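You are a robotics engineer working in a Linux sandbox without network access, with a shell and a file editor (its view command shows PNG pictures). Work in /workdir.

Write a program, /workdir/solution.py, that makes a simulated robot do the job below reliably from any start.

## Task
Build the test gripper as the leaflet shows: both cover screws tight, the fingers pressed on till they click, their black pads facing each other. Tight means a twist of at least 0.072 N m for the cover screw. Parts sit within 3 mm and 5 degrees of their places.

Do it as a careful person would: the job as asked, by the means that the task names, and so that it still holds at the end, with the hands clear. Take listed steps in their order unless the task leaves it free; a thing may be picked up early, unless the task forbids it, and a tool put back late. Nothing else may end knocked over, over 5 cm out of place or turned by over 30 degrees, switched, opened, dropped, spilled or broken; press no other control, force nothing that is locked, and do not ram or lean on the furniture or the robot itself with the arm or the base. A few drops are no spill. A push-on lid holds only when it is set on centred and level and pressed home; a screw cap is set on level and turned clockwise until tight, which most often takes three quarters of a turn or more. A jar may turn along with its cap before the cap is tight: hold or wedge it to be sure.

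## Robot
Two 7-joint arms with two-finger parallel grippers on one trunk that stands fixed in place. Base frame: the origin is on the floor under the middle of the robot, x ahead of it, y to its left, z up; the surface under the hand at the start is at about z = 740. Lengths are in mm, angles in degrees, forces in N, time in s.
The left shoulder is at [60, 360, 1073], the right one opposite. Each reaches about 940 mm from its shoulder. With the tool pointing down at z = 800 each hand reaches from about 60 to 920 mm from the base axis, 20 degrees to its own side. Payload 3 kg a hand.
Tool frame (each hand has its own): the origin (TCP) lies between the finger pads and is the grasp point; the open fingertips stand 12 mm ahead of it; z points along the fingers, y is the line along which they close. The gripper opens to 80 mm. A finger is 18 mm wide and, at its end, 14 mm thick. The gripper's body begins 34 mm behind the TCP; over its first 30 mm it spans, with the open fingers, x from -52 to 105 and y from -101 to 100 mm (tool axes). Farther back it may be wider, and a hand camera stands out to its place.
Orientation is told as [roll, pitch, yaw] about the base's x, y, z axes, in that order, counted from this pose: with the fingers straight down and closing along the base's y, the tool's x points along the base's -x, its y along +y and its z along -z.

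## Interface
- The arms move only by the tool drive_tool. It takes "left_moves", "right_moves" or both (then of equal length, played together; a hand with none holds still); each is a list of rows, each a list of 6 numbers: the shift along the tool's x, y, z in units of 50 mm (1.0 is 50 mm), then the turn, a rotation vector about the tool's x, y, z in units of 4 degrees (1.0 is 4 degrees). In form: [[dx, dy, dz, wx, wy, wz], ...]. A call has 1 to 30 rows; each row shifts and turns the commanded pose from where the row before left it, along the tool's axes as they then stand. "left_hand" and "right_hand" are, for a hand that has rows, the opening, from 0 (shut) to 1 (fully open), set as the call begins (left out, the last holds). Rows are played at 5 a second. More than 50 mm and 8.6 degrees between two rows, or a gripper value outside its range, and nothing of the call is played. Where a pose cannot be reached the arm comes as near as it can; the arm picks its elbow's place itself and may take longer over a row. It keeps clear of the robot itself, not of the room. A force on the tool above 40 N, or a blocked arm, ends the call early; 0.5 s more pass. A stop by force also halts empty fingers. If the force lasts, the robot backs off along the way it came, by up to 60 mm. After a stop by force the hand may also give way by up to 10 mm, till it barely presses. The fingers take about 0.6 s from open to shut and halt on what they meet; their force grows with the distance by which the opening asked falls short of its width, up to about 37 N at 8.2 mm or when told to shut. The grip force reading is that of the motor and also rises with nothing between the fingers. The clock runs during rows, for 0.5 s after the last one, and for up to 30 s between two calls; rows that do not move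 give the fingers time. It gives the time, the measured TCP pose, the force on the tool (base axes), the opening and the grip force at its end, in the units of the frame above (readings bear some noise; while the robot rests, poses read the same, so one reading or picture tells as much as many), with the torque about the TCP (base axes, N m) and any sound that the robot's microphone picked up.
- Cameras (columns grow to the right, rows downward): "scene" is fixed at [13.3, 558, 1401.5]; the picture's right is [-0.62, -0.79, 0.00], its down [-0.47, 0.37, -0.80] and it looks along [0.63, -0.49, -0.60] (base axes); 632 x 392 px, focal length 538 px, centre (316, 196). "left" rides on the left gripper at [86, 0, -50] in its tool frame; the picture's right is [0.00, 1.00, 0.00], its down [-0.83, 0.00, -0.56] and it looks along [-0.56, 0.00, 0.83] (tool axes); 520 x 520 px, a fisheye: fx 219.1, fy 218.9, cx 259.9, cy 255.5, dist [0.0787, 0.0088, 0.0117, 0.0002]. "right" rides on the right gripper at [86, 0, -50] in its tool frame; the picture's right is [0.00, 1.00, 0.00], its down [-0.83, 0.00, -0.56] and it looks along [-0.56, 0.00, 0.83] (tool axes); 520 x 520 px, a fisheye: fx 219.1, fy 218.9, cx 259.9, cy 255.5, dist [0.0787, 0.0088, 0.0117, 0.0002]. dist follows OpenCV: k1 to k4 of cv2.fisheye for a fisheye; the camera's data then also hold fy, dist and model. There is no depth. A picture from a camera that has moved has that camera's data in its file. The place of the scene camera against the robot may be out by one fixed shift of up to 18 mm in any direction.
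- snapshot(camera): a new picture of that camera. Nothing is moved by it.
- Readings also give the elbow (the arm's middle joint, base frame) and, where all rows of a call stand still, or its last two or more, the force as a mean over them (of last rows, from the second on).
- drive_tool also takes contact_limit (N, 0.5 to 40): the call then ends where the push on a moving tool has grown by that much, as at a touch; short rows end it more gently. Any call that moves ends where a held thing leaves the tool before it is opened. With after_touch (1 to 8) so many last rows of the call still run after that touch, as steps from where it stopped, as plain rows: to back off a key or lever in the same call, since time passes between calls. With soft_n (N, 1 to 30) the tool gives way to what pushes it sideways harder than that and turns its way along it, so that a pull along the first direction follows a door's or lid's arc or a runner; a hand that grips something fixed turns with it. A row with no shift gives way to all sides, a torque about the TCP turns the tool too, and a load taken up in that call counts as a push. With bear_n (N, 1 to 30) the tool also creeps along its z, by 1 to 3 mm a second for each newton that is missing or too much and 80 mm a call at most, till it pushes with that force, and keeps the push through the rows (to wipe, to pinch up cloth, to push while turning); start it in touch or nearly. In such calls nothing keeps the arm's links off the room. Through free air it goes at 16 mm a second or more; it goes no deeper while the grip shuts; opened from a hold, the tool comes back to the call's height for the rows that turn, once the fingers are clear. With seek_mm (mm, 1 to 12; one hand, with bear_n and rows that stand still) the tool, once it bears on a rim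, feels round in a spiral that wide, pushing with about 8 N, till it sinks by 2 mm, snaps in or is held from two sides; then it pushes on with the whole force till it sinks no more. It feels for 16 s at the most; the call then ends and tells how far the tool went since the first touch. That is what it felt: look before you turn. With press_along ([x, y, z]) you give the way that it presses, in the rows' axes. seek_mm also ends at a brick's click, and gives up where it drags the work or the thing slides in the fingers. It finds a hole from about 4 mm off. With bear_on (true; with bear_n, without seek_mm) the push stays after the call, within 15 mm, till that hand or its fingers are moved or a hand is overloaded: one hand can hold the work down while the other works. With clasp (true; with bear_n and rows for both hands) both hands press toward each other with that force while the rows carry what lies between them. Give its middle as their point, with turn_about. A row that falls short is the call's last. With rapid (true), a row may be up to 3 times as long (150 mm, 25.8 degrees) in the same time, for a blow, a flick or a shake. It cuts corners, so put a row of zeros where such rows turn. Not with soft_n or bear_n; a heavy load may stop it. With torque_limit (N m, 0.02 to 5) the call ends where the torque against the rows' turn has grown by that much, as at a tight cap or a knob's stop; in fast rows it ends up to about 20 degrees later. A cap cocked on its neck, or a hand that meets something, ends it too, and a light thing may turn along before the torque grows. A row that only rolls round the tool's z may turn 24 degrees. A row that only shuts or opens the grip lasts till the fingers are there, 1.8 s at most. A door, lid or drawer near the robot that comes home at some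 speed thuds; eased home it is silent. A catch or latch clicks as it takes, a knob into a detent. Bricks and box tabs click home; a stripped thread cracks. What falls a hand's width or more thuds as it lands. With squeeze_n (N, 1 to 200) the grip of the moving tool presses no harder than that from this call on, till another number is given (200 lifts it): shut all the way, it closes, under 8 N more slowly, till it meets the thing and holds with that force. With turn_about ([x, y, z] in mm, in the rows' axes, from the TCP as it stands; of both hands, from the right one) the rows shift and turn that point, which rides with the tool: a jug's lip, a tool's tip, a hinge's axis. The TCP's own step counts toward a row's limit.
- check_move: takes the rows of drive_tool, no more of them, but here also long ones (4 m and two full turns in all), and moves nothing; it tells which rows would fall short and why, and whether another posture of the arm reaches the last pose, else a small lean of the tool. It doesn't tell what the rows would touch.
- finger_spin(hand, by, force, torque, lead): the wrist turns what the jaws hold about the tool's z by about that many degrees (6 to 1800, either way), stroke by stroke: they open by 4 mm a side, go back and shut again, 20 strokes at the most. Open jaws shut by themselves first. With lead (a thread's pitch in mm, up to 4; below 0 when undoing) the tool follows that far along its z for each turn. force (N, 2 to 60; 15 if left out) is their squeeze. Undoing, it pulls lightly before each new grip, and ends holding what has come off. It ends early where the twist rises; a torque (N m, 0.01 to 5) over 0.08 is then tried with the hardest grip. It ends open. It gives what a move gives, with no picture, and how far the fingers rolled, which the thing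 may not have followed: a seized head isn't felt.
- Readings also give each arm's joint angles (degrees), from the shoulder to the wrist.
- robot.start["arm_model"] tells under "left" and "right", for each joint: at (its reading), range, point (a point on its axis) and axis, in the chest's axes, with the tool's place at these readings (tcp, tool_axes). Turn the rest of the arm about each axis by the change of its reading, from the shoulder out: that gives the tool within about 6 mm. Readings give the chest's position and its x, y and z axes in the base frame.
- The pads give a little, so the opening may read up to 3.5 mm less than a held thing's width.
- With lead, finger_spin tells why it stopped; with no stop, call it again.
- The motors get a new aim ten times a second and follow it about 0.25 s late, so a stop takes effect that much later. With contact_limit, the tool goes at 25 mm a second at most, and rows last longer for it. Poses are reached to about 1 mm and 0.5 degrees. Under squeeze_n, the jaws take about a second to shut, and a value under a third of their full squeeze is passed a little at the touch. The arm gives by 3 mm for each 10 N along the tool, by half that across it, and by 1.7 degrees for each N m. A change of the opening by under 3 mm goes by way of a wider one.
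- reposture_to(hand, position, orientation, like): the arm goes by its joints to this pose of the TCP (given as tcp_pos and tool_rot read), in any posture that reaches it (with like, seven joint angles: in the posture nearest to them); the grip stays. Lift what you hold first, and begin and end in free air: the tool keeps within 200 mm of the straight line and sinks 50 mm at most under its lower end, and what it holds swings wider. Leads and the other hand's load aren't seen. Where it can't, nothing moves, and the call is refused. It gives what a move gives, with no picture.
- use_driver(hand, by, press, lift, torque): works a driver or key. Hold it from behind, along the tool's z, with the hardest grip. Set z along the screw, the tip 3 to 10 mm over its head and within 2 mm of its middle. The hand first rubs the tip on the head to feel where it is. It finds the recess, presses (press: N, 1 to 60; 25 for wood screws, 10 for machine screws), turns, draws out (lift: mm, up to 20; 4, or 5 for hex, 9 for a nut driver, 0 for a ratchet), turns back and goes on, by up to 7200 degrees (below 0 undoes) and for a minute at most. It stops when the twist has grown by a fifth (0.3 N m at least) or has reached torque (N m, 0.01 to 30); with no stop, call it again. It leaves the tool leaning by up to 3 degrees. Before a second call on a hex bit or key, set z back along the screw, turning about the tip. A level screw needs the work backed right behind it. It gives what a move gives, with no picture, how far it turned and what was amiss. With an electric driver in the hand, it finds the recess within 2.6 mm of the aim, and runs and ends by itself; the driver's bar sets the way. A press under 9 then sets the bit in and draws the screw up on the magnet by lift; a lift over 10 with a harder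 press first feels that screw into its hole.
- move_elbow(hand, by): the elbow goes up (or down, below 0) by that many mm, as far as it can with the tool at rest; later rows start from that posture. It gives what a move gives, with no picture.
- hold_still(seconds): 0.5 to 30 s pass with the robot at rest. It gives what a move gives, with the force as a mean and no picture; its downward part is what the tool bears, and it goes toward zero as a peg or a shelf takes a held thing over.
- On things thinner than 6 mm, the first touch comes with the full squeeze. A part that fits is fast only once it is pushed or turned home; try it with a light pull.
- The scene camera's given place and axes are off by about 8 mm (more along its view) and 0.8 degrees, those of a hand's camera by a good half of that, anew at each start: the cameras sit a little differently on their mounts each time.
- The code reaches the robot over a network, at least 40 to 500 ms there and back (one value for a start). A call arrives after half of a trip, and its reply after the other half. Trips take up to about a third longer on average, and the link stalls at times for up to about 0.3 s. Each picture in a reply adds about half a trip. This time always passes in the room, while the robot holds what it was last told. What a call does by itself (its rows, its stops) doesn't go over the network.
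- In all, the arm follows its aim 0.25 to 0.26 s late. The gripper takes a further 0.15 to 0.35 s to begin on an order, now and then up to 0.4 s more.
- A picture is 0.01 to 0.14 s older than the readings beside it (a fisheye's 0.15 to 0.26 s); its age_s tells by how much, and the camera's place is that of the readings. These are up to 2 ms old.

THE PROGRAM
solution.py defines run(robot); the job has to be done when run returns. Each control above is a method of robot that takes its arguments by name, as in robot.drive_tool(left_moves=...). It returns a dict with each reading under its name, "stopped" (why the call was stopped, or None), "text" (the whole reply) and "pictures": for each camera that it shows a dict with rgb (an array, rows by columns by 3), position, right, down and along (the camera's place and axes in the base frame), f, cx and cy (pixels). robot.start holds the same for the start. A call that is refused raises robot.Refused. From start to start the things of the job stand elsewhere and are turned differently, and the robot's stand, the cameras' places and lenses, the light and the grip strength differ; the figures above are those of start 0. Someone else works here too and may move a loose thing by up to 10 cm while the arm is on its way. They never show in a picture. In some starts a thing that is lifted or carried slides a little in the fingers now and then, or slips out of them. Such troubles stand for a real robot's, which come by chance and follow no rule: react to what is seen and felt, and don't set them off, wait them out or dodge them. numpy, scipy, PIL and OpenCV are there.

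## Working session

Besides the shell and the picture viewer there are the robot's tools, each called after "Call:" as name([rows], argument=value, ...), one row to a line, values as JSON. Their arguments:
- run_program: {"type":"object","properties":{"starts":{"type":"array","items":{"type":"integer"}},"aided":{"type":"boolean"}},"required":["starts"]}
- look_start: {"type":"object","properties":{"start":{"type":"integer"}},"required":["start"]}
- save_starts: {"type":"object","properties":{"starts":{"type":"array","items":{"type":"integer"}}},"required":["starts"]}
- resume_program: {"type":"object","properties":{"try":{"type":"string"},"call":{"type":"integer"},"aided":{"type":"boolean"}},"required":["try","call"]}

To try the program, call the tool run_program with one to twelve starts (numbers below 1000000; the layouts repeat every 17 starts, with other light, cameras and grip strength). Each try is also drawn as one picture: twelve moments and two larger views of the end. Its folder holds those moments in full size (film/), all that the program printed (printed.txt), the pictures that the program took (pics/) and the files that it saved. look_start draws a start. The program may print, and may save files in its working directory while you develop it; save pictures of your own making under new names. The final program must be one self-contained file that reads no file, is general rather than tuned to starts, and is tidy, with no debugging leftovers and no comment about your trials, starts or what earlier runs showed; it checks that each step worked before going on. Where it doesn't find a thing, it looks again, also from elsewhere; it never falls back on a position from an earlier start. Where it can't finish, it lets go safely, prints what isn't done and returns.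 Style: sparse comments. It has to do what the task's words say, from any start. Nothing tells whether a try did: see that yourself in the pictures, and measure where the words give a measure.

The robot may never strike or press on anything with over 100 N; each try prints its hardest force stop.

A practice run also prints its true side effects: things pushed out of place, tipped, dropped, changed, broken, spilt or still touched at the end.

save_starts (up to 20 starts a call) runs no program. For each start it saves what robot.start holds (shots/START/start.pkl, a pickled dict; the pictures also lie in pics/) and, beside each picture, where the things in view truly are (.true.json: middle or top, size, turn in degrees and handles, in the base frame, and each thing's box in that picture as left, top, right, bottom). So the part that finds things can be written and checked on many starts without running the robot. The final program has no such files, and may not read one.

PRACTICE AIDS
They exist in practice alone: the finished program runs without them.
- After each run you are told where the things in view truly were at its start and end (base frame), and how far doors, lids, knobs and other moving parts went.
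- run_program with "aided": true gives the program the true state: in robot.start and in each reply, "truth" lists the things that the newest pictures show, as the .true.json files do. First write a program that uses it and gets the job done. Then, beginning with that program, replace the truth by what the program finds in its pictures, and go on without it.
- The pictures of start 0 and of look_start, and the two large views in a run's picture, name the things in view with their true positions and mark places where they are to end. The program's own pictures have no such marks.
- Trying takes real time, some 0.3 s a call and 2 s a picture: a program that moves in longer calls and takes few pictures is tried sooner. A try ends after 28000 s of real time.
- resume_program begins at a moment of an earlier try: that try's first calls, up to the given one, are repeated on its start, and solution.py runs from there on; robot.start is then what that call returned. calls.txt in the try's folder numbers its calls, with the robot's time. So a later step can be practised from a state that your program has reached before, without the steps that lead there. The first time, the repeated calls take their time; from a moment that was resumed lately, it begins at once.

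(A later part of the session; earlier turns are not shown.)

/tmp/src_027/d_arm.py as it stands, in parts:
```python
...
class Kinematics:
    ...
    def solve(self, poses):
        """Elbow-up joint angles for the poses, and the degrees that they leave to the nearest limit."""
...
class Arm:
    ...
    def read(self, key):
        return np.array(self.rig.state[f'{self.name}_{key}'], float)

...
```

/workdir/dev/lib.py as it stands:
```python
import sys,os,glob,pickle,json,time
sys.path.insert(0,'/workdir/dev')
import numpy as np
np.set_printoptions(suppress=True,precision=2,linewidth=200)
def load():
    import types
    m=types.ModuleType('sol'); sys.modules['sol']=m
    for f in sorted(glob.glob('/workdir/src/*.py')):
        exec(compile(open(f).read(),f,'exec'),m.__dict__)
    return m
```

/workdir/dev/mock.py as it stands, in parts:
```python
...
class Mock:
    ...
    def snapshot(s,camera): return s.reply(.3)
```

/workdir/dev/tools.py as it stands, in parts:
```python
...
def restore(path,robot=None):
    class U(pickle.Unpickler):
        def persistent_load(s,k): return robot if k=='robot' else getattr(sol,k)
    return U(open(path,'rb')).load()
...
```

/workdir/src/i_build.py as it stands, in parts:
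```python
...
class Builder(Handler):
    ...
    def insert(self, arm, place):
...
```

View /workdir/runs/028_start21/film.png

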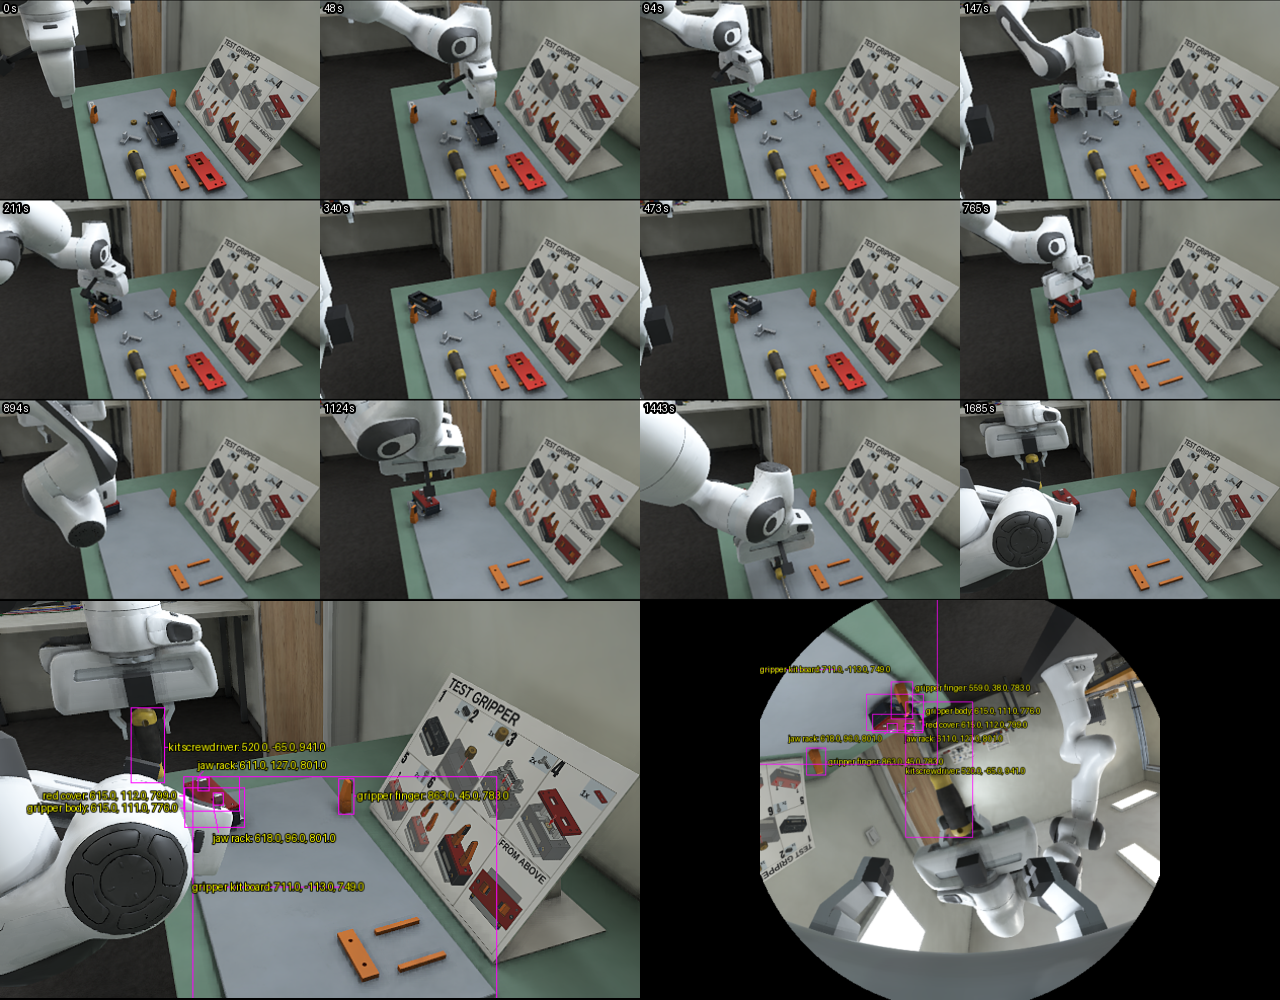

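```bash
cd /workdir; ls runs/028_start21 | head -30; sed -n '655,668p;803,807p' runs/028_start21/calls.txt | cut -c1-200; grep -n -E "^ (65[0-9]|66[0-9]) " runs/028_start21/log.txt | cut -c1-330
```

```text
calls.txt
d
film
film.png
log.txt
o
pics
printed.txt
solution.py
step00.pkl
step01.pkl
step02.pkl
step03.pkl
step04.pkl
step05.pkl
step06.pkl
step07.pkl
step08.pkl
step09.pkl
655 1374.7 s hold_still
656 1374.7 s snapshot
657 1374.8 s snapshot
658 1379.4 s drive_tool
659 1380.2 s drive_tool
660 1383.5 s drive_tool
661 1388.7 s drive_tool
662 1389.7 s drive_tool
663 1390.9 s drive_tool
664 1395.0 s drive_tool
665 1396.2 s drive_tool
666 1400.9 s drive_tool
667 1401.8 s drive_tool
668 1402.8 s drive_tool
803 1671.3 s snapshot
804 1675.8 s drive_tool
805 1679.2 s drive_tool
806 1683.9 s drive_tool
807 1684.9 s drive_tool
174: 650 1307     screws ['err [-1.  -0.1  5. ] true yaw 150 tilt 0', 'err [-0.5 -0.2  2. ] true yaw 16 tilt 0']
175: 651 1365     ! use_dr ['turned: 432.0'] [602.2 167.5 993.5] F [-0.7 -0.2 -0.8]
176: 657 1375     hold screwdriver 0.65 moved [0.  0.  6.7] [-0.   0.3 -0. ] gap 31.3 origin [  7.1   0.4 182.1] err [-4.   0.1  1.8] 
177: 657 1375     track 0.69 moved [-0.4 -0.3] 0.1 [613.4  111.13 796.04] yaw 103.4 tilt 0.0
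178: 657 1375     hand over from left
179: 661 1389       ! drive_ ['the right forearm leant on something, up to 43 N', 'row 20 (right hand): the arm was blocked (forearm on something outside); the commanded pose is now the measured one'] [ 504.1 -180.5  990.8] F [0.  0.2 0. ]
180: 661 1389     TROUBLE in hand_over the right arm did not get there: stopped in row 20 (right hand): the arm was blocked (forearm on something outside); the commanded pose is now the measured one
181: 661 1389 PRINT the right arm did not get there: stopped in row 20 (right hand): the arm was blocked (forearm on something outside); the commanded pose is now the measured one; trying again
182: 661 1389   recover
183: 664 1395     hand over from left
184: 666 1401       ! drive_ ['the right forearm leant on something, up to 14 N', 'row 21 (right hand): the arm was blocked; the commanded pose is now the measured one'] [ 513.  -155.7  988.9] F [ 0.  -1.1 -0.3]
185: 666 1401     TROUBLE in hand_over the right arm did not get there: stopped in row 21 (right hand): the arm was blocked; the commanded pose is now the measured one
186: 666 1401   PRINT the right arm did not get there: stopped in row 21 (right hand): the arm was blocked; the commanded pose is now the measured one
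187: 666 1401   recover
188: 667 1402     ! drive_ ['the right forearm leant on something, up to 6 N'] [ 513.1 -156.1  988.9] F [0.1 0.3 0.5]
189: 668 1403     ! drive_ ['the right forearm leant on something, up to 38 N', 'hardest press of base, trunk or arm so far: 35 N', 'row 3 (right hand): the arm was blocked (forearm on something outside); the commanded pose is now the measured one'] [ 512.1 -158.6  990.3] F [0.5 0.1 0.5]
190: 669 1407     ! drive_ ['the right forearm leant on something, up to 16 N', 'hardest press of base, trunk or arm so far: 35 N'] [ 398.7 -450.3 1038.5] F [ 0.  -0.3  0.4]
191: 669 1407     hand over from left
```

```bash
cd /workdir; grep -v "hardest press of base, trunk or arm so far: [0-9]* N'\] " runs/028_start31/log.txt | sed -n '/===== 9/,$p' | grep -v -E "track|screws \[" | cut -c1-250 | head -150
```

```text
 344  644 ===== 9 tighten the screws cpu 44 wall 831
 350  656       locate screwdriver 0.44 [ 517.67 -346.43  757.63] yaw -91.4 tilt 87.2 err [-0.9  1.4 -2.4] true yaw -91 tilt 0
 350  656   plan screwdriver right price 15.6 grip 0 w32 open 48 lean 3>90 [ 520.   -230.    845.11] yaw -90.0 tilt 0.0
 362  675     hover 0.56 [ 0.8 -0.4  0. ] off [ 0.  -0.5  0. ]
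 363  677     grasped right 31.6
 364  679   hand over from right
 375  696     hold screwdriver 0.55 moved [-0.3 -0.   0.6] [ 0.  -0.4 -0.9] gap 31.6 origin [139.7  -2.2   4.1] err [-1.   3.9  1.5] 
 380  702     hold screwdriver 0.52 moved [-0.2 -0.   0.1] [ 0.2 -0.  -0.2] gap 31.6 origin [139.5  -2.6   4.3] err [-0.8  4.4  2. ] 
 386  713     hover 0.24 [-369.6  227.6 -862.9] off [0.  0.6 0.2]
 387  715     grasped left 33.0
 390  725   drive
 395  734     hold screwdriver 0.61 moved [ 0.4 -0.   0.3] [ 0.1  0.1 -0. ] gap 33.0 origin [  0.7  -0.4 174.5] err [-3.7 -0.9  0.9] 
 402  804     ['stopped', 'text', 'clock', 'chest position', 'chest axes', 'turned', 'truth', 'pictures'] None
 402  804     ! use_dr ['turned: 668.0'] [448.7 -75.2 987.9] F [ 0.5 -0.1 -1. ]
 409  817     hold screwdriver 0.65 moved [-0.4 -0.   0.5] [-0.   0.7 -0. ] gap 31.8 origin [  2.6  -0.3 175. ] err [-3.7  0.8  1.4] 
 416  886     ! use_dr ['turned: 462.0'] [448.5 -73.9 996.1] F [ 0.3  0.7 -1.3]
 423  900     hold screwdriver 0.64 moved [ 0.2 -0.1 16.6] [ 0.8  0.4 -0.1] gap 24.4 origin [  3.8  -2.7 191.5] err [-3.5 -0.1  1.1] 
 423  900     hand over from left
 435  923       hold screwdriver 0.66 moved [ 0.3  0.  -0. ] [-0.1  0.1  0. ] gap 24.4 origin [  4.3  -2.5 191.5] err [0.5 4.3 1.7] 
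 442  931       hold screwdriver 0.64 moved [ 0.1  0.  -0.2] [-0.  -0.   0.1] gap 24.4 origin [  4.4  -2.4 191.4] err [0.4 4.5 1.9] 
 448  942       hover 0.25 [-492.4  228.3 -643.4] off [ 0.3  0.8 -0.4]
 449  944       grasped right 30.6
 452  952     hand over from right
 461  964       hold screwdriver 0.51 moved [-0.6 -0.   0.1] [-0.  -0.1 -0.2] gap 30.6 origin [139.8  -0.5   2.6] err [0.7 4.2 1.4] 
 469  973       hold screwdriver 0.50 moved [-0.1 -0.  -0.2] [-0.1  0.  -0.2] gap 30.6 origin [139.6  -1.    2.3] err [0.4 4.4 1.7] 
 473  982       hover 0.27 [-367.8  230.5 -865.3] off [ 0.4 -0.2 -0.5]
 474  984       grasped left 31.6
 482 1003     hold screwdriver 0.68 moved [ 0.  -0.   0.8] [ 0.1  0.2 -0. ] gap 31.6 origin [  0.9  -0.4 174.3] err [-3.8  0.5  1. ] 
 489 1067     ! use_dr ['turned: 697.0'] [447.5 -74.5 984.5] F [ 0.2 -0.1 -0.6]
 497 1082     hold screwdriver 0.65 moved [ 0.1 -0.   0. ] [-0.2  0.1 -0. ] gap 31.6 origin [  1.4   0.1 174.4] err [-3.8 -0.1  1.4] 
 504 1110     ! use_dr ['turned: 69.0', 'stopped: the twist has grown'] [447.3 -78.5 978.8] F [-0.2  0.2 -0.1]
 511 1121     hold screwdriver 0.68 moved [ 0.  -0.  -0.1] [0. 0. 0.] gap 31.6 origin [  1.5  -0.1 174.3] err [-4.4 -0.1  0.8] 
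 518 1147     ! use_dr ['turned: 5.0', 'stopped: the twist has grown'] [447.5 -77.4 978.7] F [0.  0.1 0.3]
 525 1156     hold screwdriver 0.66 moved [ 0. -0.  0.] [-0. -0. -0.] gap 31.6 origin [  1.5  -0.  174.3] err [-3.6 -0.1  1.1] 
 525 1156   driven [57. -0. -3.] err [0.2 0.5 5.1] true yaw -72 tilt 0
 525 1156   drive
 530 1163     hold screwdriver 0.74 moved [-0.2 -0.   0.1] [-0.   0.1  0. ] gap 31.6 origin [  1.7   0.  174.5] err [-4.   0.7  1.2] 
 537 1236     ! use_dr ['turned: 1048.0'] [560.4 -73.6 986.4] F [ 0.4  1.3 -0.8]
 544 1249     hold screwdriver 0.75 moved [0.2 0.  2.7] [-0.   0.3  0. ] gap 31.6 origin [  2.9   0.  177.2] err [-3.5  0.4  1. ] 
 551 1322     ! use_dr ['turned: 896.0'] [561.2 -74.6 991.7] F [-0.2 -1.   0.5]
 558 1336     hold screwdriver 0.77 moved [0.3 0.1 8.5] [-1.   0.   0.1] gap 30.9 origin [  3.2   3.1 185.6] err [-3.3  0.   1.3] 
 558 1336     hand over from left
 568 1357       hold screwdriver 0.65 moved [ 0.6  0.  -0.4] [-0.1 -0.2  0.1] gap 30.9 origin [  3.1   3.4 185.2] err [0.1 4.6 1.6] 
 576 1368       hold screwdriver 0.65 moved [ 0.2  0.  -0.1] [-0.  -0.1  0.1] gap 30.9 origin [  3.    3.5 185.1] err [0.6 4.  1.9] 
 582 1379       hover 0.34 [-498.6  234.3 -649.7] off [ 0.5  0.3 -0.3]
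 583 1381       grasped right 30.4
 586 1389     hand over from right
 596 1402       hold screwdriver 0.55 moved [-0.2  0.  -0. ] [-0.1  0.3 -0.2] gap 30.4 origin [140.3  -0.4   1.3] err [0.8 4.1 2.2] 
 604 1411       hold screwdriver 0.52 moved [-0.1  0.  -0.1] [-0.2 -0.2 -0. ] gap 30.4 origin [140.2  -0.4   1.6] err [0.4 4.4 1.4] 
 606 1417       hover 0.25 [-369.2  228.1 -866.9] off [-0.3 -0.1  0.1]
 607 1419       grasped left 31.3
 612 1435     ! drive_ ['heard: thud', 'row 8 (left hand): the held thing left the tool; the commanded pose is now the measured one'] [ 542.  -151.1 1013.6] F [ 1.1 -0.2 -1.3]
 612 1435   TROUBLE in drive the left arm did not get there: stopped in row 8 (left hand): the held thing left the tool; the commanded pose is now the measured one
 612 1435 PRINT the left arm did not get there: stopped in row 8 (left hand): the held thing left the tool; the commanded pose is now the measured one; trying again
 612 1435   recover
 616 1446     look_round
 619 1450       ~ truth kit screwdriver [667.0, -187.0, 762.0] -158.0 101
 625 1463       locate screwdriver 0.07 [ 452.59 -119.41  757.84] yaw 179.9 tilt 87.0 err [-112.5   67.5    1.2] true yaw -158 tilt 101
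 625 1463       discover 3 [('screwdriver', [670, -189, 764])] n 10
 631 1496       locate screwdriver 0.47 [ 577.48 -233.49  758.33] yaw -154.7 tilt 87.2 err [ 2.6 -2.9  1.3] true yaw -158 tilt 101
 631 1496   plan screwdriver right price 15.8 grip 0 w32 open 48 lean 3>90 [ 520.   -230.    845.11] yaw -90.0 tilt 0.0
 640 1511     hover 0.56 [0.5 0.5 0. ] off [ 0.4  0.1 -0.9]
 641 1513     grasped right 28.1
 642 1515   hand over from right
 652 1532     hold screwdriver 0.48 moved [-0.3 -0.   1.2] [ 0.  -2.6  0.2] gap 28.1 origin [139.8   0.4   9.1] err [4.  0.2 0.9] 
 660 1541     hold screwdriver 0.49 moved [ 0.2 -0.  -0.2] [ 0.1  0.1 -0.1] gap 28.1 origin [140.    0.2   8.6] err [ 3.2 -0.   0.9] 
 666 1552     hover 0.25 [-369.8  232.1 -858. ] off [ 0.6 -0.6 -0.8]
 667 1554     grasped left 29.5
 670 1563   drive
 675 1572     hold screwdriver 0.74 moved [-1.1  0.   1. ] [-0.2 -0.4  0.1] gap 29.5 origin [ -1.7   0.8 174.2] err [0.9 4.3 0.2] 
 682 1609     ! use_dr ['turned: 145.0', 'stopped: the twist has grown'] [559.  -77.  977.9] F [ 0.6  0.1 -0.4]
 690 1623     hold screwdriver 0.75 moved [-0.1 -0.  -0.1] [0.  0.1 0.1] gap 29.5 origin [ -1.4   0.7 174.1] err [0.5 4.2 0.6] 
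 695 1645     ! use_dr ['turned: 5.0', 'stopped: the twist has grown'] [559.5 -78.4 977.7] F [-0.3  0.  -0.5]
 702 1654     hold screwdriver 0.73 moved [ 0.2  0.  -0. ] [ 0.1  0.1 -0. ] gap 29.3 origin [ -1.    0.5 174.1] err [0.3 4.1 0.4] 
 702 1654   driven [-57.   0.  -3.] err [-0.7 -0.1  5.1] true yaw -144 tilt 0
 702 1654   hand over from left
 705 1668     ! drive_ ['the right forearm leant on something, up to 29 N', 'row 16 (right hand): the arm was blocked; the commanded pose is now the measured one'] [ 492.5 -341.7  996.9] F [-0.5  1.  -0.6]
 705 1668   TROUBLE in hand_over the right arm did not get there: stopped in row 16 (right hand): the arm was blocked; the commanded pose is now the measured one
 705 1668 PRINT the right arm did not get there: stopped in row 16 (right hand): the arm was blocked; the commanded pose is now the measured one; trying again
 705 1668   recover
 709 1680     hand over from left
 717 1692       hold screwdriver 0.58 moved [ 0.9  0.  -1. ] [-0.  -0.2  0. ] gap 29.3 origin [ -0.6   0.6 173.1] err [3.8 0.8 1.1] 
 725 1700       hold screwdriver 0.57 moved [ 0.3 -0.   0.1] [ 0.  -0.1  0.1] gap 29.3 origin [ -0.7   0.5 173.2] err [3.8 0.3 1.6] 
 729 1709       hover 0.27 [-499.5  232.9 -661. ] off [0.  0.2 0.2]
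 730 1712       grasped right 28.1
 736 1729       ! drive_ ['row 4 (right hand): touch'] [ 520.8 -207.7  768. ] F [-0.4 -0.3  0.3]
 740 1737 ===== 10 line the racks up cpu 90 wall 2820
 743 1742   ~ truth kit screwdriver [515.0, -247.0, 762.0] -94.0 101
 749 1754 centred [np.float64(34.9), np.float64(-35.2)] ['err [-0.7  0.2  0.1] true yaw -1 tilt 0', 'err [ 0.5 -0.1  0.1] true yaw 180 tilt 0']
 749 1754 ===== 11 press the first finger on cpu 91 wall 2841
 756 1772       locate finger 0.73 [526.75  52.44 749.71] yaw 115.0 tilt 0.2 err [ 0.3 -0.4 -0.3] true yaw 115 tilt 0
 756 1772   plan finger left price 0.4 grip 0 w19 open 35 lean 0>0 [538.96 -76.21 803.11] yaw 179.6 tilt 0.0
 764 1786     hover 0.67 [-0. -1.  0.] off [0.6 0.2 0.9]
 765 1788     grasped left 18.5
 773 1802     ! drive_ ['row 7 (left hand): touch'] [536.9 -76.6 862. ] F [-0.7 -0.3  0.4]
 774 1805       ! drive_ ['the left tool went since the first touch: [0.1, -0.8, -0.7]', 'heard: snap', 'row 3 (left hand): it sank and bears again, or is held from two sides; the commanded pose is now the measured one'] [537.8 -76.4 848.3] F [-0.2  
 774 1805     felt [  0.9   0.2 -13.7] [-0.2  0.3  1. ]
 774 1805   inserted [-1.16  0.15 -0.71] yaw 0.0 tilt 0.3 F [-0.2  0.3  1. ]
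 783 1822   seated True finger [-2.2  0.1 -0.7] 1.2 m 0.68 err [-0.3 -0.1 -0.6] true yaw 180 tilt 0
 783 1822 ===== 12 press the second finger on cpu 93 wall 2922
 790 1836       locate finger 0.70 [542.65 158.18 749.71] yaw 167.6 tilt 0.1 err [ 0.4 -0.6 -0.3] true yaw 167 tilt 0
 790 1836   plan finger left price 0.9 grip 0 w19 open 35 lean 0>0 [468.68 -75.3  803.11] yaw -0.4 tilt 0.0
 797 1850     hover 0.75 [-0.6  0.1 -0. ] off [-0.   0.2  0.3]
 798 1852     grasped left 18.5
 804 1866     ! drive_ ['row 3 (left hand): touch'] [472.3 -74.8 880.9] F [-0.7 -0.2  0.1]
 805 1872       ! drive_ ['the left tool went since the first touch: [-2.9, -1.0, -15.0]', 'heard: snap', 'row 3 (left hand): it sank and bears again, or is held from two sides; the commanded pose is now the measured one'] [469.6 -75.9 865.9] F [-0.1
 805 1872     felt [ -2.7  -1.1 -15. ] [-0.1  0.   2.2]
 806 1873     ! drive_ ['heard: pop'] [470.2 -76.3 874.1] F [-0.5  1.   0.8]
 815 1884     ! drive_ ['heard: snap', 'row 4 (left hand): touch'] [469.8 -74.9 865.7] F [0.2 1.  0.8]
 816 1902       ! drive_ ['the left tool went since the first touch: [1.8, 2.4, -0.2]'] [471.9 -72.6 865.5] F [ 1.1 -6.9  7.8]
 816 1902     felt [ 2.1  2.3 -0.2] [ 1.1 -6.9  7.8]
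 819 1905     ~ truth gripper body [500.0, -70.0, 776.0] -179.0 0
 821 1908     ! drive_ ['heard: pop'] [467.8 -69.5 869.9] F [ 0.9 -1.2  0.4]
 826 1916     ! drive_ ['heard: snap', 'row 4 (left hand): touch'] [467.  -69.9 865.7] F [0.  3.7 0.3]
 827 1933       ! drive_ ['the left tool went since the first touch: [4.6, 3.2, 0.0]'] [471.7 -67.3 865.2] F [ 3.3 -4.3  6.1]
 827 1933     felt [ 4.7  2.6 -0.5] [ 3.3 -4.3  6.1]
 828 1934   TROUBLE in insert the finger does not go in
 828 1934 PRINT the finger does not go in; trying again
 828 1934   recover
 831 1939     ! drive_ ['heard: pop'] [ 400.1 -451.2 1039.8] F [-0.5  0.5  0. ]
 835 1950       ! drive_ ['row 3 (left hand): touch'] [538.6 159.1 812.1] F [-1.2 -0.3 -0.2]
 843 1968       ~ truth gripper body [496.0, -65.0, 776.0] -178.0 0
 847 1976       locate finger 0.72 [540.03 157.8  750.14] yaw 168.2 tilt 0.1 err [-0.1  0.1  0.1] true yaw 168 tilt 0
 847 1976   plan finger left price 0.9 grip 0 w19 open 35 lean 0>0 [464.87 -70.33 803.11] yaw 0.6 tilt 0.0
 858 1993     hover 0.74 [ 0.1 -0.  -0. ] off [-0.2 -0.3 -0.6]
 859 1995     grasped left 18.3
 868 2014     ! drive_ ['row 5 (left hand): touch'] [464.  -66.4 862.3] F [-1.1  0.8  0.5]
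 869 2023       ! drive_ ['the left tool went since the first touch: [-3.6, 1.4, -15.7]', 'row 3 (left hand): it sank and bears again, or is held from two sides; the commanded pose is now the measured one'] [460.  -64.8 846.5] F [-0.1  0.2 -0.4]
 869 2023     felt [ -4.    1.6 -15.8] [-0.1  0.2 -0.4]
 870 2025     ! drive_ ['row 6 (left hand): touch'] [460.1 -64.7 846.5] F [-0.6  0.4  0.3]
 872 2031     ! drive_ ['row 12 (left hand): touch'] [461.1 -65.6 846.2] F [-1.4  0.5  0.9]
 881 2044     ! drive_ ['row 7 (left hand): touch'] [463.3 -66.8 862.3] F [ 0.  -0.1  1. ]
 882 2052       ! drive_ ['the left tool went since the first touch: [-4.0, 0.8, -15.7]', 'row 3 (left hand): it sank and bears again, or is held from two sides; the commanded pose is now the measured one'] [459.5 -65.7 846.4] F [0.1 0.5 0.1]
 882 2052     felt [ -3.8   1.1 -15.9] [0.1 0.5 0.1]
 883 2054     ! drive_ ['row 6 (left hand): touch'] [459.4 -65.8 846.4] F [0.5 0.2 0.2]
 884 2057     ! drive_ ['row 9 (left hand): touch'] [459.5 -66.  846.4] F [-0.3  0.2  0.6]
 885 2060     ! drive_ ['row 12 (left hand): touch'] [459.4 -65.9 846.4] F [0.  0.3 0.2]
 895 2075     ! drive_ ['row 7 (left hand): touch'] [463.  -66.  862.3] F [ 0.8 -0.6  0.6]
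 896 2082       ! drive_ ['the left tool went since the first touch: [-3.8, -3.1, -15.7]', 'row 3 (left hand): it sank and bears again, or is held from two sides; the commanded pose is now the measured one'] [459.5 -69.1 846.3] F [-0.4 -0.7  0. ]
 896 2082     felt [ -3.5  -3.1 -16. ] [-0.4 -0.7  0. ]
 897 2084     ! drive_ ['row 5 (left hand): touch'] [459.7 -68.9 846.3] F [0.2 0.7 0.5]
 898 2087     ! drive_ ['row 9 (left hand): touch'] [459.9 -69.3 846.3] F [-0.4 -0.3  0.5]
 900 2093   TROUBLE in insert the finger does not go in
 900 2093 PRINT the finger does not go in; trying again
 900 2093   recover
 918 2133       locate finger 0.71 [541.14 158.04 750.01] yaw 168.6 tilt 0.2 err [-0.  -0.7  0. ] true yaw 168 tilt 0
 918 2133   plan finger left price 0.9 grip 0 w19 open 35 lean 0>0 [460.91 -66.22 803.11] yaw 1.8 tilt 0.0
 931 2152     hover 0.74 [-0.4  0.2  0. ] off [0.3 0.6 0.9]
 932 2154     grasped left 18.4
 935 2161     ! drive_ ['heard: thud', 'row 16 (left hand): the held thing left the tool; the commanded pose is now the measured one'] [500.4  39.6 930.4] F [ 0.3 -0.8 -0.7]
```

```bash
cd /workdir; sed -n '/===== 7/,/===== 9/p' runs/028_start20/log.txt | cut -c1-230 | head -50; echo ------; sed -n '/===== 1 /,/===== 3/p' runs/028_start21/log.txt | cut -c1-230 | head -70
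```

```text
 274  416 ===== 7 put the first screw in cpu 33 wall 582
 285  433       locate screw 0.53 [412.24 -86.77 750.13] yaw -0.5 tilt 0.0 err [-0.8  0.2  0.1] true yaw -17 tilt 0
 285  433   plan screw right price 2.9 grip 0 w9 open 25 lean 0>0 [499.9    0.25 793.13] yaw -0.1 tilt 0.0
 296  453     hover 0.60 [-0.1  0.3  0. ] off [ 0.6 -0.4  0.1]
 297  455     grasped right 7.6
 302  460     track 0.89 moved [-0.6 -0.2] 0.3 [556.33  -0.03 796.13] yaw -0.4 tilt 0.0
 309  469   inserted [-0.82  1.2  -0.3 ] yaw 0.1 tilt 0.1 F [-1.1 -0.4  0.3]
 317  481   track 0.71 moved [ 1.4 -0.7] 0.3 [556.92   0.49 796.13] yaw -0.7 tilt 0.0
 317  481   seated False screw [-2.6 -2.3  1.5] 15.0 m 0.63 err [0.9 0.8 1.3] true yaw -16 tilt 0
 317  481 TROUBLE in mount the screw does not sit in its place
 317  481 PRINT the screw does not sit in its place; trying again
 317  481   recover
 323  495     look_round
 332  510       track 0.72 moved [-0.2 -0. ] 0.1 [556.67   0.48 796.13] yaw -0.8 tilt 0.0
 332  510       locate screw 0.59 [499.69   0.7  793.8 ] yaw 178.5 tilt 1.0 err [-0.3 -0.2  0.8] true yaw -16 tilt 0
 332  510       discover 3 [] n 10
 341  526       locate screw 0.62 [499.5    0.84 794.05] yaw 178.8 tilt 0.5 err [-0.5 -0.1  1. ] true yaw -16 tilt 0
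 341  526   seated True screw [0.2 0.4 0.9] 0.5 m 0.63 err [-0.5 -0.1  1. ] true yaw -16 tilt 0
 341  526 ===== 8 put the second screw in cpu 39 wall 719
 352  543       locate screw 0.57 [383.67 -15.44 750.63] yaw 0.7 tilt 0.0 err [-0.3  0.6  0.6] true yaw 46 tilt 0
 352  543   plan screw left price 2.9 grip 0 w9 open 25 lean 0>0 [613.67  -0.31 793.13] yaw 14.2 tilt 0.0
 365  558     hover 0.49 [-0.5  0.1  0. ] off [-0.9 -0.9 -0.4]
 366  560     grasped left 7.8
 371  566     track 0.88 moved [-0.4  0.3] 0.0 [556.24   0.77 796.13] yaw -0.8 tilt 0.0
 376  573   inserted [-0.25  0.25 -0.11] yaw 0.1 tilt 0.1 F [ 0.  -0.6 -2.1]
 384  585   track 0.75 moved [ 0.6 -0.3] 0.1 [556.49   0.63 796.13] yaw -0.7 tilt 0.0
 384  585   seated True screw [-0.3  0.3 -0.3] 1.3 m 0.65 err [-0.9  0.2 -0.2] true yaw 59 tilt 0
 384  585 ===== 9 tighten the screws cpu 43 wall 806
------
  77  129 ===== 1 put the pinion in cpu 19 wall 202
  83  139       locate pinion 0.81 [686.44 -21.37 750.  ] yaw -0.3 tilt 0.0 err [ 0.4 -0.4  0.5] true yaw -105 tilt 0
  83  139   plan pinion left price 3.8 grip 0 w21 open 37 lean 0>0 [610.8  110.63 784.04] yaw -30.1 tilt 0.0
  86  148     ~ truth pinion [759.0, -53.0, 755.0] -129.0 0
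  86  148   TROUBLE in pick the pinion is not where it was
  86  148 PRINT the pinion is not where it was; trying again
  86  148   recover
  99  169       locate pinion 0.01 [691.44 -14.74 750.02] yaw -0.0 tilt 0.0 err [-67.6  38.3   0.5] true yaw -129 tilt 0
  99  169       discover 2 [('pinion', [759, -53, 755])] n 10
 105  179       locate pinion 0.71 [758.49 -52.41 749.92] yaw 5.2 tilt 0.0 err [-0.5  0.6  0.4] true yaw -129 tilt 0
 105  179   plan pinion right price 3.8 grip 0 w21 open 37 lean 0>0 [610.8  110.63 784.04] yaw -30.1 tilt 0.0
 117  194     hover 0.83 [ 0.2  0.5 -0. ] off [-0.7 -0.4  0.5]
 118  195     grasped right 18.7
 123  201     track 0.60 moved [ 0.5 -0.1] 0.1 [611.34 110.48 796.04] yaw 120.0 tilt 0.0
 130  210     ! drive_ ['row 11 (right hand): touch'] [610.8 110.4 798.7] F [-1.3  0.3  0.4]
 130  210   inserted [-0.3   0.32  0.18] yaw -0.4 tilt 0.2 F [-1.3  0.3  0.4]
 139  222   track 0.70 moved [-0.5 -0.6] 0.0 [610.72 110.34 796.04] yaw 120.0 tilt 0.0
 139  222   seated False pinion [-0.  -0.6  1.1] 4.0 m 0.70 err [-0.1 -0.6  1.6] true yaw -165 tilt 0
 139  222 TROUBLE in mount the pinion does not sit in its place
 139  222 PRINT the pinion does not sit in its place; trying again
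 139  222   recover
 146  239     look_round
 155  254       track 0.77 moved [0.3 0.3] 0.1 [611.   110.66 796.04] yaw 119.9 tilt 0.0
 155  254       locate pinion 0.77 [611.35 110.6  784.05] yaw 119.4 tilt 1.1 err [ 0.3 -0.4  0.5] true yaw -165 tilt 0
 155  254       discover 3 [] n 10
 161  264       locate pinion 0.75 [610.92 110.4  784.33] yaw 117.6 tilt 3.1 err [-0.1 -0.3  0.8] true yaw -165 tilt 0
 161  264   seated True pinion [-0.2  0.2  0.3] 3.1 m 0.74 err [-0.1 -0.3  0.8] true yaw -165 tilt 0
 161  264 ===== 2 put the first rack in cpu 27 wall 376
 167  274       locate rack 0.69 [770.45 -16.5  749.72] yaw 105.1 tilt 0.0 err [ 0.4  0.3 -0.3] true yaw 105 tilt 0
 167  274   plan rack right price 7.4 grip 4 w14 open 30 lean 0>0 [628.42  80.3  784.04] yaw 119.9 tilt 0.0
 180  296     hover 0.61 [-0.2  0.1 -0. ] off [0.3 0.4 0.2]
 181  297     grasped right 13.0
 183  300     ! drive_ ['row 3 (right hand): the held thing left the tool; the commanded pose is now the measured one'] [772.9 -21.  838.2] F [-0.1  0.6  1.3]
 183  300   TROUBLE in insert the right arm did not get there: stopped in row 3 (right hand): the held thing left the tool; the commanded pose is now the measured one
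 183  300 PRINT the right arm did not get there: stopped in row 3 (right hand): the held thing left the tool; the commanded pose is now the measured one; trying again
 183  300   recover
 187  307     look_round
 196  321       discover 3 [('rack', [766, 2, 766])] n 10
 202  331       locate rack 0.67 [770.81 -16.55 749.76] yaw 105.2 tilt 0.1 err [-0.3  0.3 -0.3] true yaw 105 tilt 0
 202  331   plan rack right price 7.6 grip 4 w14 open 30 lean 0>0 [628.42  80.3  784.04] yaw 119.9 tilt 0.0
 212  351     hover 0.56 [-0.  -0.2  0. ] off [ 0.2 -0.7  0.1]
 213  352     grasped right 13.0
 218  358     track 0.62 moved [-0.8  0.1] 0.7 [610.16 110.8  796.04] yaw 120.5 tilt 0.0
 224  366   inserted [ 1.08  0.08 -0.58] yaw -0.2 tilt 0.1 F [2.4 0.5 3. ]
 232  379   track 0.67 moved [ 1.2 -0.8] 0.7 [610.74 110.87 796.04] yaw 119.8 tilt 0.0
 232  379   seated True rack [ 1.1 -0.  -0.2] 0.8 m 0.68 err [-0.3  0.5 -0.4] true yaw 120 tilt 0
 232  379 ===== 3 line it up cpu 34 wall 515
```

```bash
cd /workdir; sed -n '/===== 9/,/===== 10/p' runs/028_start30/log.txt | grep -v -E "track|screws \[|hover" | cut -c1-200 | head -70
```

```text
 347  546 ===== 9 tighten the screws cpu 40 wall 767
 353  558       locate screwdriver 0.45 [ 418.57 -295.41  756.45] yaw -89.6 tilt 86.9 err [-0.2  1.4 -3. ] true yaw -89 tilt 0
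 353  558   plan screwdriver right price 17.2 grip 0 w32 open 48 lean 3>90 [520.   -60.   845.01] yaw -90.0 tilt 0.0
 362  570     grasped right 31.4
 363  572   hand over from right
 365  576     ! drive_ ['row 14 (right hand): the held thing left the tool; the commanded pose is now the measured one'] [486.8 -91.8 958.6] F [ 0.9 -1.1 -1.2]
 365  576   TROUBLE in hand_over the right arm did not get there: stopped in row 14 (right hand): the held thing left the tool; the commanded pose is now the measured one
 365  576 PRINT the right arm did not get there: stopped in row 14 (right hand): the held thing left the tool; the commanded pose is now the measured one; trying again
 365  576   recover
 369  587     look_round
 372  591       ~ truth kit screwdriver [463.0, -48.0, 765.0] -87.0 22
 378  602       discover 3 [('screwdriver', [464, -46, 762])] n 10
 384  617       locate screwdriver 0.40 [ 471.48 -148.19  755.55] yaw -85.8 tilt 86.7 err [ 1.   1.4 -3.5] true yaw -87 tilt 22
 384  617   plan screwdriver right price 15.7 grip 0 w32 open 48 lean 3>90 [520.   -60.   845.01] yaw -90.0 tilt 0.0
 395  629     grasped right 31.2
 396  630   hand over from right
 398  632     ! drive_ ['row 1 (right hand): the held thing left the tool; the commanded pose is now the measured one'] [461.4  -9.4 848.9] F [-0.2 -1.2  0.3]
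 398  632   TROUBLE in hand_over the right arm did not get there: stopped in row 1 (right hand): the held thing left the tool; the commanded pose is now the measured one
 398  632 PRINT the right arm did not get there: stopped in row 1 (right hand): the held thing left the tool; the commanded pose is now the measured one; trying again
 398  632   recover
 402  639     look_round
 405  643       ~ truth kit screwdriver [462.0, -36.0, 765.0] -90.0 0
 411  654       discover 3 [('screwdriver', [462, -35, 762])] n 10
 417  668       locate screwdriver 0.47 [ 460.17 -137.3   757.68] yaw -91.0 tilt 87.2 err [-0.1  0.6 -2.3] true yaw -90 tilt 0
 417  668   plan screwdriver right price 15.6 grip 0 w32 open 48 lean 3>90 [520.   -60.   845.01] yaw -90.0 tilt 0.0
 430  681     grasped right 31.6
 431  682   hand over from right
 440  695     hold screwdriver 0.61 moved [0.2 0.1 0.5] [ 0.  -0.5  0. ] gap 31.6 origin [139.9   0.2   3.7] err [-0.9  3.8  1.6] 
 447  700     hold screwdriver 0.60 moved [0.1 0.1 0.1] [-0.  -0.1 -0. ] gap 31.6 origin [140.    0.1   4. ] err [-0.7  3.4  1.2] 
 454  710     grasped left 32.9
 457  718   drive
 462  727     hold screwdriver 0.78 moved [-1.1 -0.   0.4] [-0.1  0.1 -0. ] gap 32.9 origin [ -1.1   0.3 174.8] err [-3.3 -0.8  0.7] 
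 469  793     ['stopped', 'text', 'clock', 'chest position', 'chest axes', 'turned', 'truth', 'pictures'] the bit has found no recess
 469  793     ! use_dr ['turned: 0.0', 'stopped: the bit has found no recess'] [443.1 174.4 986.1] F [-0.6 -0.3  5.8]
 475  797     hold screwdriver 0.75 moved [-0.2 -0.   0.1] [-0.2  1.9  0.1] gap 32.8 origin [  4.4   0.9 174.8] err [-3.5 -0.5  0.9] 
 481  857     ! use_dr ['turned: 483.0'] [442.2 174.1 986.9] F [-1.1 -0.8 -0.5]
 487  867     hold screwdriver 0.71 moved [-0.   0.   3.6] [ 0.2 -0.1 -0.1] gap 31.7 origin [  4.    0.2 178.4] err [-2.8  0.9  0.8] 
 494  922     ! use_dr ['turned: 484.0'] [443.3 174.6 991.5] F [-0.1 -0.3 -1.1]
 500  933     hold screwdriver 0.72 moved [ 0.  -0.   4.4] [-0.1  0.1 -0.1] gap 31.3 origin [  4.5   0.5 182.8] err [-2.8  0.5  0.9] 
 500  933     hand over from left
 511  951       hold screwdriver 0.66 moved [ 0.8  0.  -0.7] [-0.   0.1 -0.1] gap 31.3 origin [  5.6   0.6 182. ] err [0.1 3.8 1.5] 
 519  956       hold screwdriver 0.68 moved [ 0.6  0.  -0.4] [ 0.1 -0.1 -0.1] gap 31.3 origin [  6.    0.2 181.7] err [-0.2  3.9  1.2] 
 526  966       grasped right 30.4
 529  973     hand over from right
 536  981       hold screwdriver 0.57 moved [ 0.1  0.1 -0.6] [-0.4 -0.3 -0.2] gap 30.4 origin [138.9  -0.5   3.3] err [0.1 3.5 1.9] 
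 544  986       hold screwdriver 0.61 moved [-0.1  0.   0. ] [-0.1 -0.2 -0. ] gap 30.4 origin [138.8  -0.5   3.8] err [0.8 3.5 1.4] 
 551  996       grasped left 31.2
 559 1013     hold screwdriver 0.74 moved [-0.3  0.   0.6] [ 0.   0.1 -0.1] gap 31.2 origin [ -0.3  -0.1 175. ] err [-3.2  0.2  0.9] 
 564 1077     ! use_dr ['turned: 644.0'] [442.1 174.  988.1] F [ 0.6 -0.3 -0.8]
 570 1087     hold screwdriver 0.76 moved [0.4 0.  3.4] [ 0.1  0.1 -0. ] gap 31.6 origin [  0.3  -0.4 178.5] err [-3.7  0.6  0.3] 
 576 1110     ! use_dr ['turned: 63.0', 'stopped: the twist has grown'] [444.  174.5 982.6] F [ 0.6 -0.2 -1.3]
 583 1118     hold screwdriver 0.75 moved [-0.1  0.   0.2] [ 0.   0.1 -0.1] gap 31.6 origin [  0.5  -0.4 178.7] err [-3.   0.6  1.4] 
 590 1136     ! use_dr ['turned: 5.0', 'stopped: the twist has grown'] [444.4 172.9 982.5] F [ 0.2  0.5 -0.8]
 597 1142     hold screwdriver 0.74 moved [-0.1  0.   0.1] [-0.   0.1 -0.2] gap 31.6 origin [  0.6  -0.3 178.8] err [-2.8  0.8  1.1] 
 597 1142   driven [-57.  -0.  -3.] err [ 0.3 -0.1  5. ] true yaw -34 tilt 0
 597 1142   drive
 602 1148     hold screwdriver 0.65 moved [ 0.6 -0.  -0.4] [ 0.  -0.3 -0.1] gap 31.6 origin [  0.2  -0.5 178.4] err [-3.9  0.3  0.7] 
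 606 1193     ! use_dr ['turned: 368.0', 'stopped: the bit has left its recess'] [351.  234.5 982.7] F [-0.5  1.  -1.1]
 613 1203     hold screwdriver 0.65 moved [ 0.4 -0.  -0.2] [-0.4 -2.1 -0.1] gap 31.3 origin [ -6.1   0.8 178.1] err [-4.1  0.   1.2] 
 615 1228     ! use_dr ['turned: 122.0', 'stopped: the bit has left its recess'] [350.7 232.8 986.2] F [0.5 0.5 0.5]
 623 1240     hold screwdriver 0.67 moved [ 0.2 -0.  -0.1] [-0.3  0.6 -0.1] gap 31.3 origin [ -4.2   1.8 178. ] err [-4.5  0.4  1. ] 
 630 1268     ! use_dr ['turned: 142.0', 'stopped: the bit has left its recess'] [349.9 231.4 985.6] F [ 0.   0.3 -0.5]
 638 1281     hold screwdriver 0.67 moved [-0.1 -0.   0. ] [-0.1  0.4 -0.1] gap 31.3 origin [ -3.1   2.  178.1] err [-4.3  0.1  1.3] 
 645 1306     ! use_dr ['turned: 152.0', 'stopped: the bit has left its recess'] [348.2 230.9 985.1] F [-0.9 -0.7  0.7]
 653 1319     hold screwdriver 0.67 moved [-0.1 -0.   0. ] [-0.   0.5 -0. ] gap 31.3 origin [ -1.5   2.1 178.1] err [-4.  -0.   0.7] 
 660 1384     ! use_dr ['turned: 998.0'] [346.5 235.2 991.7] F [ 0.7  0.6 -0.6]
 667 1396     hold screwdriver 0.66 moved [0.2 0.  7.7] [-0.3  0.7  0. ] gap 31.0 origin [  0.9   2.9 185.8] err [-3.8  0.   0.7] 
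 667 1396     hand over from left
 679 1415       hold screwdriver 0.30 moved [0.8 0.  1. ] [-0.5 -1.1  0.1] gap 31.0 origin [ -2.1   4.5 186.7] err [-0.9  3.6  2.9] 
 687 1421       hold screwdriver 0.66 moved [-0.4 -0.   1.2] [-1.   1.  -0.1] gap 31.0 origin [  0.8   7.8 187.8] err [0.2 4.  1.8] 
```

```bash
cd /workdir/dev; cat > /tmp/j.py <<'E'
from tools import *
for s in (21,31,1,30):
    for f in sorted(glob.glob(f'/workdir/runs/028_start{s}/step*.pkl')):
        b,k=restore(f)
        out=[]
        for n,a in b.arms.items():
            q=np.degrees(a.model.solve([a.pose])[0][0]); 
            out.append('%s %s d%s e%d'%(n[0],a.read('joint angles').round().astype(int),(a.read('joint angles')-q).round().astype(int)[:3],a.read('elbow')[2]))
        if k in(1,5,7,9,10,12,15): print(s,k,*out)
a=b.arms['right']; print(np.degrees(a.model.limits).T, a.model.axes.round(2), a.model.points.round())
E
PYTHONPATH=. python /tmp/j.py
```

```text
Traceback (most recent call last):
  File "/tmp/j.py", line 1, in <module>
    from tools import *
  File "/workdir/dev/tools.py", line 2, in <module>
    sol=load(); globals().update({k:v for k,v in sol.__dict__.items() if not k.startswith("__")})
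  File "/workdir/dev/lib.py", line 9, in load
    exec(compile(open(f).read(),f,'exec'),m.__dict__)
    ~~~~^^^^^^^^^^^^^^^^^^^^^^^^^^^^^^^^^^^^^^^^^^^^^
  File "/workdir/src/a_geom.py", line 6, in <module>
    import cv2
ModuleNotFoundError: No module named 'cv2'
```

```bash
cd /workdir/dev; PYTHONPATH=.:$PYTHONPATH python /tmp/j.py
```

```text
21 1 l [  1  29  24 115 -18  39 -54] d[-23   2  24] e1311 r [-36 -36  21 155  14  59 -26] d[-22  -2  21] e1374
21 5 l [-144   49  132  153  -37   69   16] d[-129   82  132] e1320 r [ 47  44  -6  81   5  56 100] d[ 5  0 -6] e1243
21 7 l [-64 -48  46 153  35  68 -44] d[-50 -14  46] e1326 r [ 62  46 -28  81  24  59  89] d[ 21   4 -28] e1237
21 9 l [-64 -48  46 153  35  68 -44] d[-49 -14  46] e1329 r [  30   52   21   70  -19   61 -187] d[-14   2  21] e1203
31 1 l [  -1   44   50  107  -44   50 -139] d[-45  14  50] e1265 r [  2 -34 -16 155 -11  59  -6] d[ 17  -1 -16] e1377
31 5 l [ 37  27   7 110  -4  44  47] d[-7  0  7] e1317 r [-15 -34   0 156   0  58 -15] d[0 0 0] e1384
31 7 l [  6 -36 -20 155 -14  60  -4] d[ 20  -2 -20] e1376 r [ -12   19   43  129  -21   38 -133] d[-44   5  43] e1353
31 9 l [  5 -36 -20 155 -14  60  -4] d[ 20  -2 -20] e1376 r [ 11  22  19 122 -10  38  36] d[-19   1  19] e1337
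31 10 l [ -9 -34  -5 155  -3  58 -12] d[ 5  0 -5] e1384 r [ 11 -37 -25 155 -17  60  -1] d[ 26  -3 -25] e1367
31 12 l [  -2   41   52  101  -37   58 -145] d[-44  13  52] e1280 r [ -4 -34 -11 155  -7  58  -9] d[ 11  -1 -11] e1378
1 1 l [ -10   24   46  133  -31   34 -150] d[-49   8  46] e1341 r [-23 -34   8 155   5  59 -19] d[-8  0  8] e1382
1 5 l [-55 -42  38 154  27  64 -37] d[-40  -9  38] e1349 r [   0   30   46  118  -30   44 -145] d[-44   9  46] e1320
1 7 l [-143   50  132  153  -37   70   16] d[-128   83  132] e1320 r [ -22   54   75  116  -61   64 -128] d[-67  36  75] e1237
1 9 l [-65 -31 112 134  45  43  13] d[-110  -42  112] e1329 r [-147   47  135  153  -34   68   13] d[-131   80  135] e1334
1 10 l [-24 -33   9 155   6  58 -20] d[-10   0   9] e1383 r [-26  18  33 150 -24  16 -62] d[-39   4  32] e1355
1 12 l [-14  13  50 132 -16  40  16] d[-50   5  50] e1368 r [-52 -40  36 154  25  63 -35] d[-38  -7  36] e1357
1 15 l [-14   9  52 137 -11  38  16] d[-53   4  52] e1376 r [-143   50  132  153  -38   70   16] d[-128   83  132] e1319
30 1 l [  16   -2    9  162    0   20 -186] d[-9  0  9] e1390 r [-57 -42  40 154  29  63 -39] d[-41  -9  40] e1351
30 5 l [  4 -35 -18 156 -12  58  -5] d[ 19  -2 -19] e1377 r [ 11  48  55 100 -46  58 -66] d[-46  17  55] e1251
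30 7 l [ -2 -35 -12 156  -8  58  -8] d[ 13  -1 -12] e1376 r [-66 -57 113  99  58  66  58] d[-127  -87  113] e1219
30 9 l [-49 -39  33 155  23  62 -34] d[-34  -6  33] e1361 r [-70 -50 125  98  48  58  37] d[-134  -82  125] e1243
30 10 l [-12 -34  -3 156  -2  58 -13] d[ 3  0 -3] e1379 r [-16  18  37 152 -32  15 -40] d[-45   5  36] e1354
30 12 l [  7 -36 -21 155 -14  59  -2] d[ 21  -2 -21] e1375 r [  18   44   54   97  -40   60 -154] d[-44  14  53] e1264
30 15 l [  21   -1   11  141   -8   53 -202] d[-11   0  11] e1389 r [-143   49  132  154  -37   69   16] d[-128   82  132] e1319
[[-164.  -99. -164.    6. -164.  -33. -209.]
 [ 164.   99.  164.  174.  164.  179.  119.]] [[ 0.    0.    1.  ]
 [-0.1   0.99  0.  ]
 [-0.12 -0.01  0.99]
 [-0.2   0.98 -0.01]
 [ 0.83  0.16 -0.53]
 [-0.19  0.98  0.  ]
 [-0.   -0.   -1.  ]] [[  60. -360. 1073.]
 [  60. -360. 1073.]
 [  23. -364. 1387.]
 [ 103. -347. 1397.]
 [ 465. -274. 1264.]
 [ 465. -274. 1264.]
 [ 552. -257. 1157.]]
```

```bash
cd /workdir; cat > solution.py <<'E'
import sys
sys.path.insert(0,'/workdir/dev')
import numpy as np
def run(robot):
    s=robot.start
    def show(s): print(s['clock'],'tcp',s['right_tcp_pos'],s['right_tool_rot'],'q',s['right_joint angles'],'elbow',s['right_elbow'],[l for l in s['text'].split('\n') if 'leant' in l or 'block' in l])
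    show(s)
    r=robot.snapshot(camera='scene'); print(r['pictures']['scene']['position'])
    show(robot.move_elbow(hand='right',by=100))
    robot.snapshot(camera='scene')
    show(robot.move_elbow(hand='right',by=300))
    robot.snapshot(camera='scene')
E
cat runs/028_start21/pics/000_scene.json 2>/dev/null | head -20; ls runs/028_start21/pics | head -5; cat runs/028_start31/pics/000_scene.json | head -c 300
```

```text
{"position": [525.0, -767.7, 1301.3], "right": [0.9377, -0.3473, 0.0], "down": [-0.1796, -0.4849, -0.8559], "along": [0.2973, 0.8026, -0.5171], "f": 516.6, "cx": 316.0, "cy": 196.0, "age_s": 0.08}000_left.json
000_left.png
000_right.json
000_right.png
000_scene.json
{"position": [73.2, 640.1, 1108.4], "right": [-0.7689, -0.6393, 0.0], "down": [-0.1879, 0.226, -0.9558], "along": [0.6111, -0.735, -0.2939], "f": 538.5, "cx": 316.0, "cy": 196.0, "age_s": 0.046}
```

Call:
resume_program(try="028_start21", call=661)

```text
start 21: the program ran to its end; ended at 1392 s after 5 calls; force stops 0; side effects: grip driver is still touched; picture: runs/029_start21/film.png
truly, at the start (base frame, mm): gripper body middle [756.0, -113.0, 776.0], turned -90.0 degrees; pinion middle [686.0, -21.0, 755.0], turned -105.0 degrees; red cover middle [808.0, -312.0, 761.0], turned -90.0 degrees; jaw rack middle [650.0, -115.0, 767.0], turned -42.0 degrees; jaw rack middle [765.0, 2.0, 767.0], turned 105.0 degrees; gripper finger middle [863.0, 45.0, 783.0], turned 0.0 degrees; cover screw middle [794.0, -206.0, 759.0], turned 95.0 degrees; gripper finger middle [559.0, 38.0, 783.0], turned -37.0 degrees; cover screw middle [830.0, -86.0, 759.0], turned -71.0 degrees; kit screwdriver middle [637.0, -284.0, 765.0], turned -90.0 degrees; gripper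 kit board middle [711.0, -113.0, 749.0], turned -90.0 degrees
truly, at the end (base frame, mm): gripper body middle [615.0, 111.0, 776.0], turned -77.0 degrees; pinion middle [615.0, 111.0, 789.0], turned 178.0 degrees; red cover middle [615.0, 112.0, 799.0], turned -77.0 degrees; jaw rack middle [611.0, 127.0, 801.0], turned -77.0 degrees; jaw rack middle [618.0, 97.0, 801.0], turned 104.0 degrees; gripper finger middle [863.0, 45.0, 783.0], turned 0.0 degrees; gripper finger middle [559.0, 38.0, 783.0], turned -37.0 degrees; cover screw middle [628.0, 56.0, 797.0], turned 150.0 degrees; kit screwdriver middle [520.0, -65.0, 945.0], turned -94.0 degrees; gripper kit board middle [711.0, -113.0, 749.0], turned -90.0 degrees
1388.7 tcp [504.2, -180.4, 991.1] [50.8, -75.4, 38.5] q [92.9, -83.0, -97.6, 147.5, -3.6, 29.6, -82.7] elbow [158.2, -670.1, 1100.8] ['the right forearm leant on something, up to 43 N', 'stopped in row 20 (right hand): the arm was blocked (forearm on something outside); the commanded pose is now the measured one']
[ 525.  -767.7 1301.3]
1390.3 tcp [504.4, -180.2, 991.1] [50.7, -75.4, 38.5] q [95.3, -64.7, -94.5, 146.1, 30.5, 33.8, -107.1] elbow [166.7, -639.1, 1202.7] []
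1392.3 tcp [504.6, -180.1, 990.9] [50.8, -75.4, 38.4] q [115.7, -15.7, -116.0, 140.7, 76.1, 71.3, -134.0] elbow [179.9, -437.7, 1368.2] []
```

```bash
cd /workdir; ls runs/029_start21/pics; python - <<'E'
import cv2,numpy as np,glob
a=[cv2.imread(f'runs/028_start{s}/pics/000_{c}.png') for s in (21,31) for c in ('right','left')]
top=np.hstack([cv2.resize(x,(400,400))[::-1,::-1] for x in a])
b=[cv2.imread(f) for f in sorted(glob.glob('runs/029_start21/pics/*scene.png'))[-3:]]+[cv2.imread('runs/028_start31/pics/000_scene.png')]
bot=np.hstack([cv2.resize(x,(400,248)) for x in b])
cv2.imwrite('/tmp/s.png',np.vstack([top,bot]))
E
```

```text
720_scene.json
720_scene.png
722_scene.json
722_scene.png
724_scene.json
724_scene.png
```

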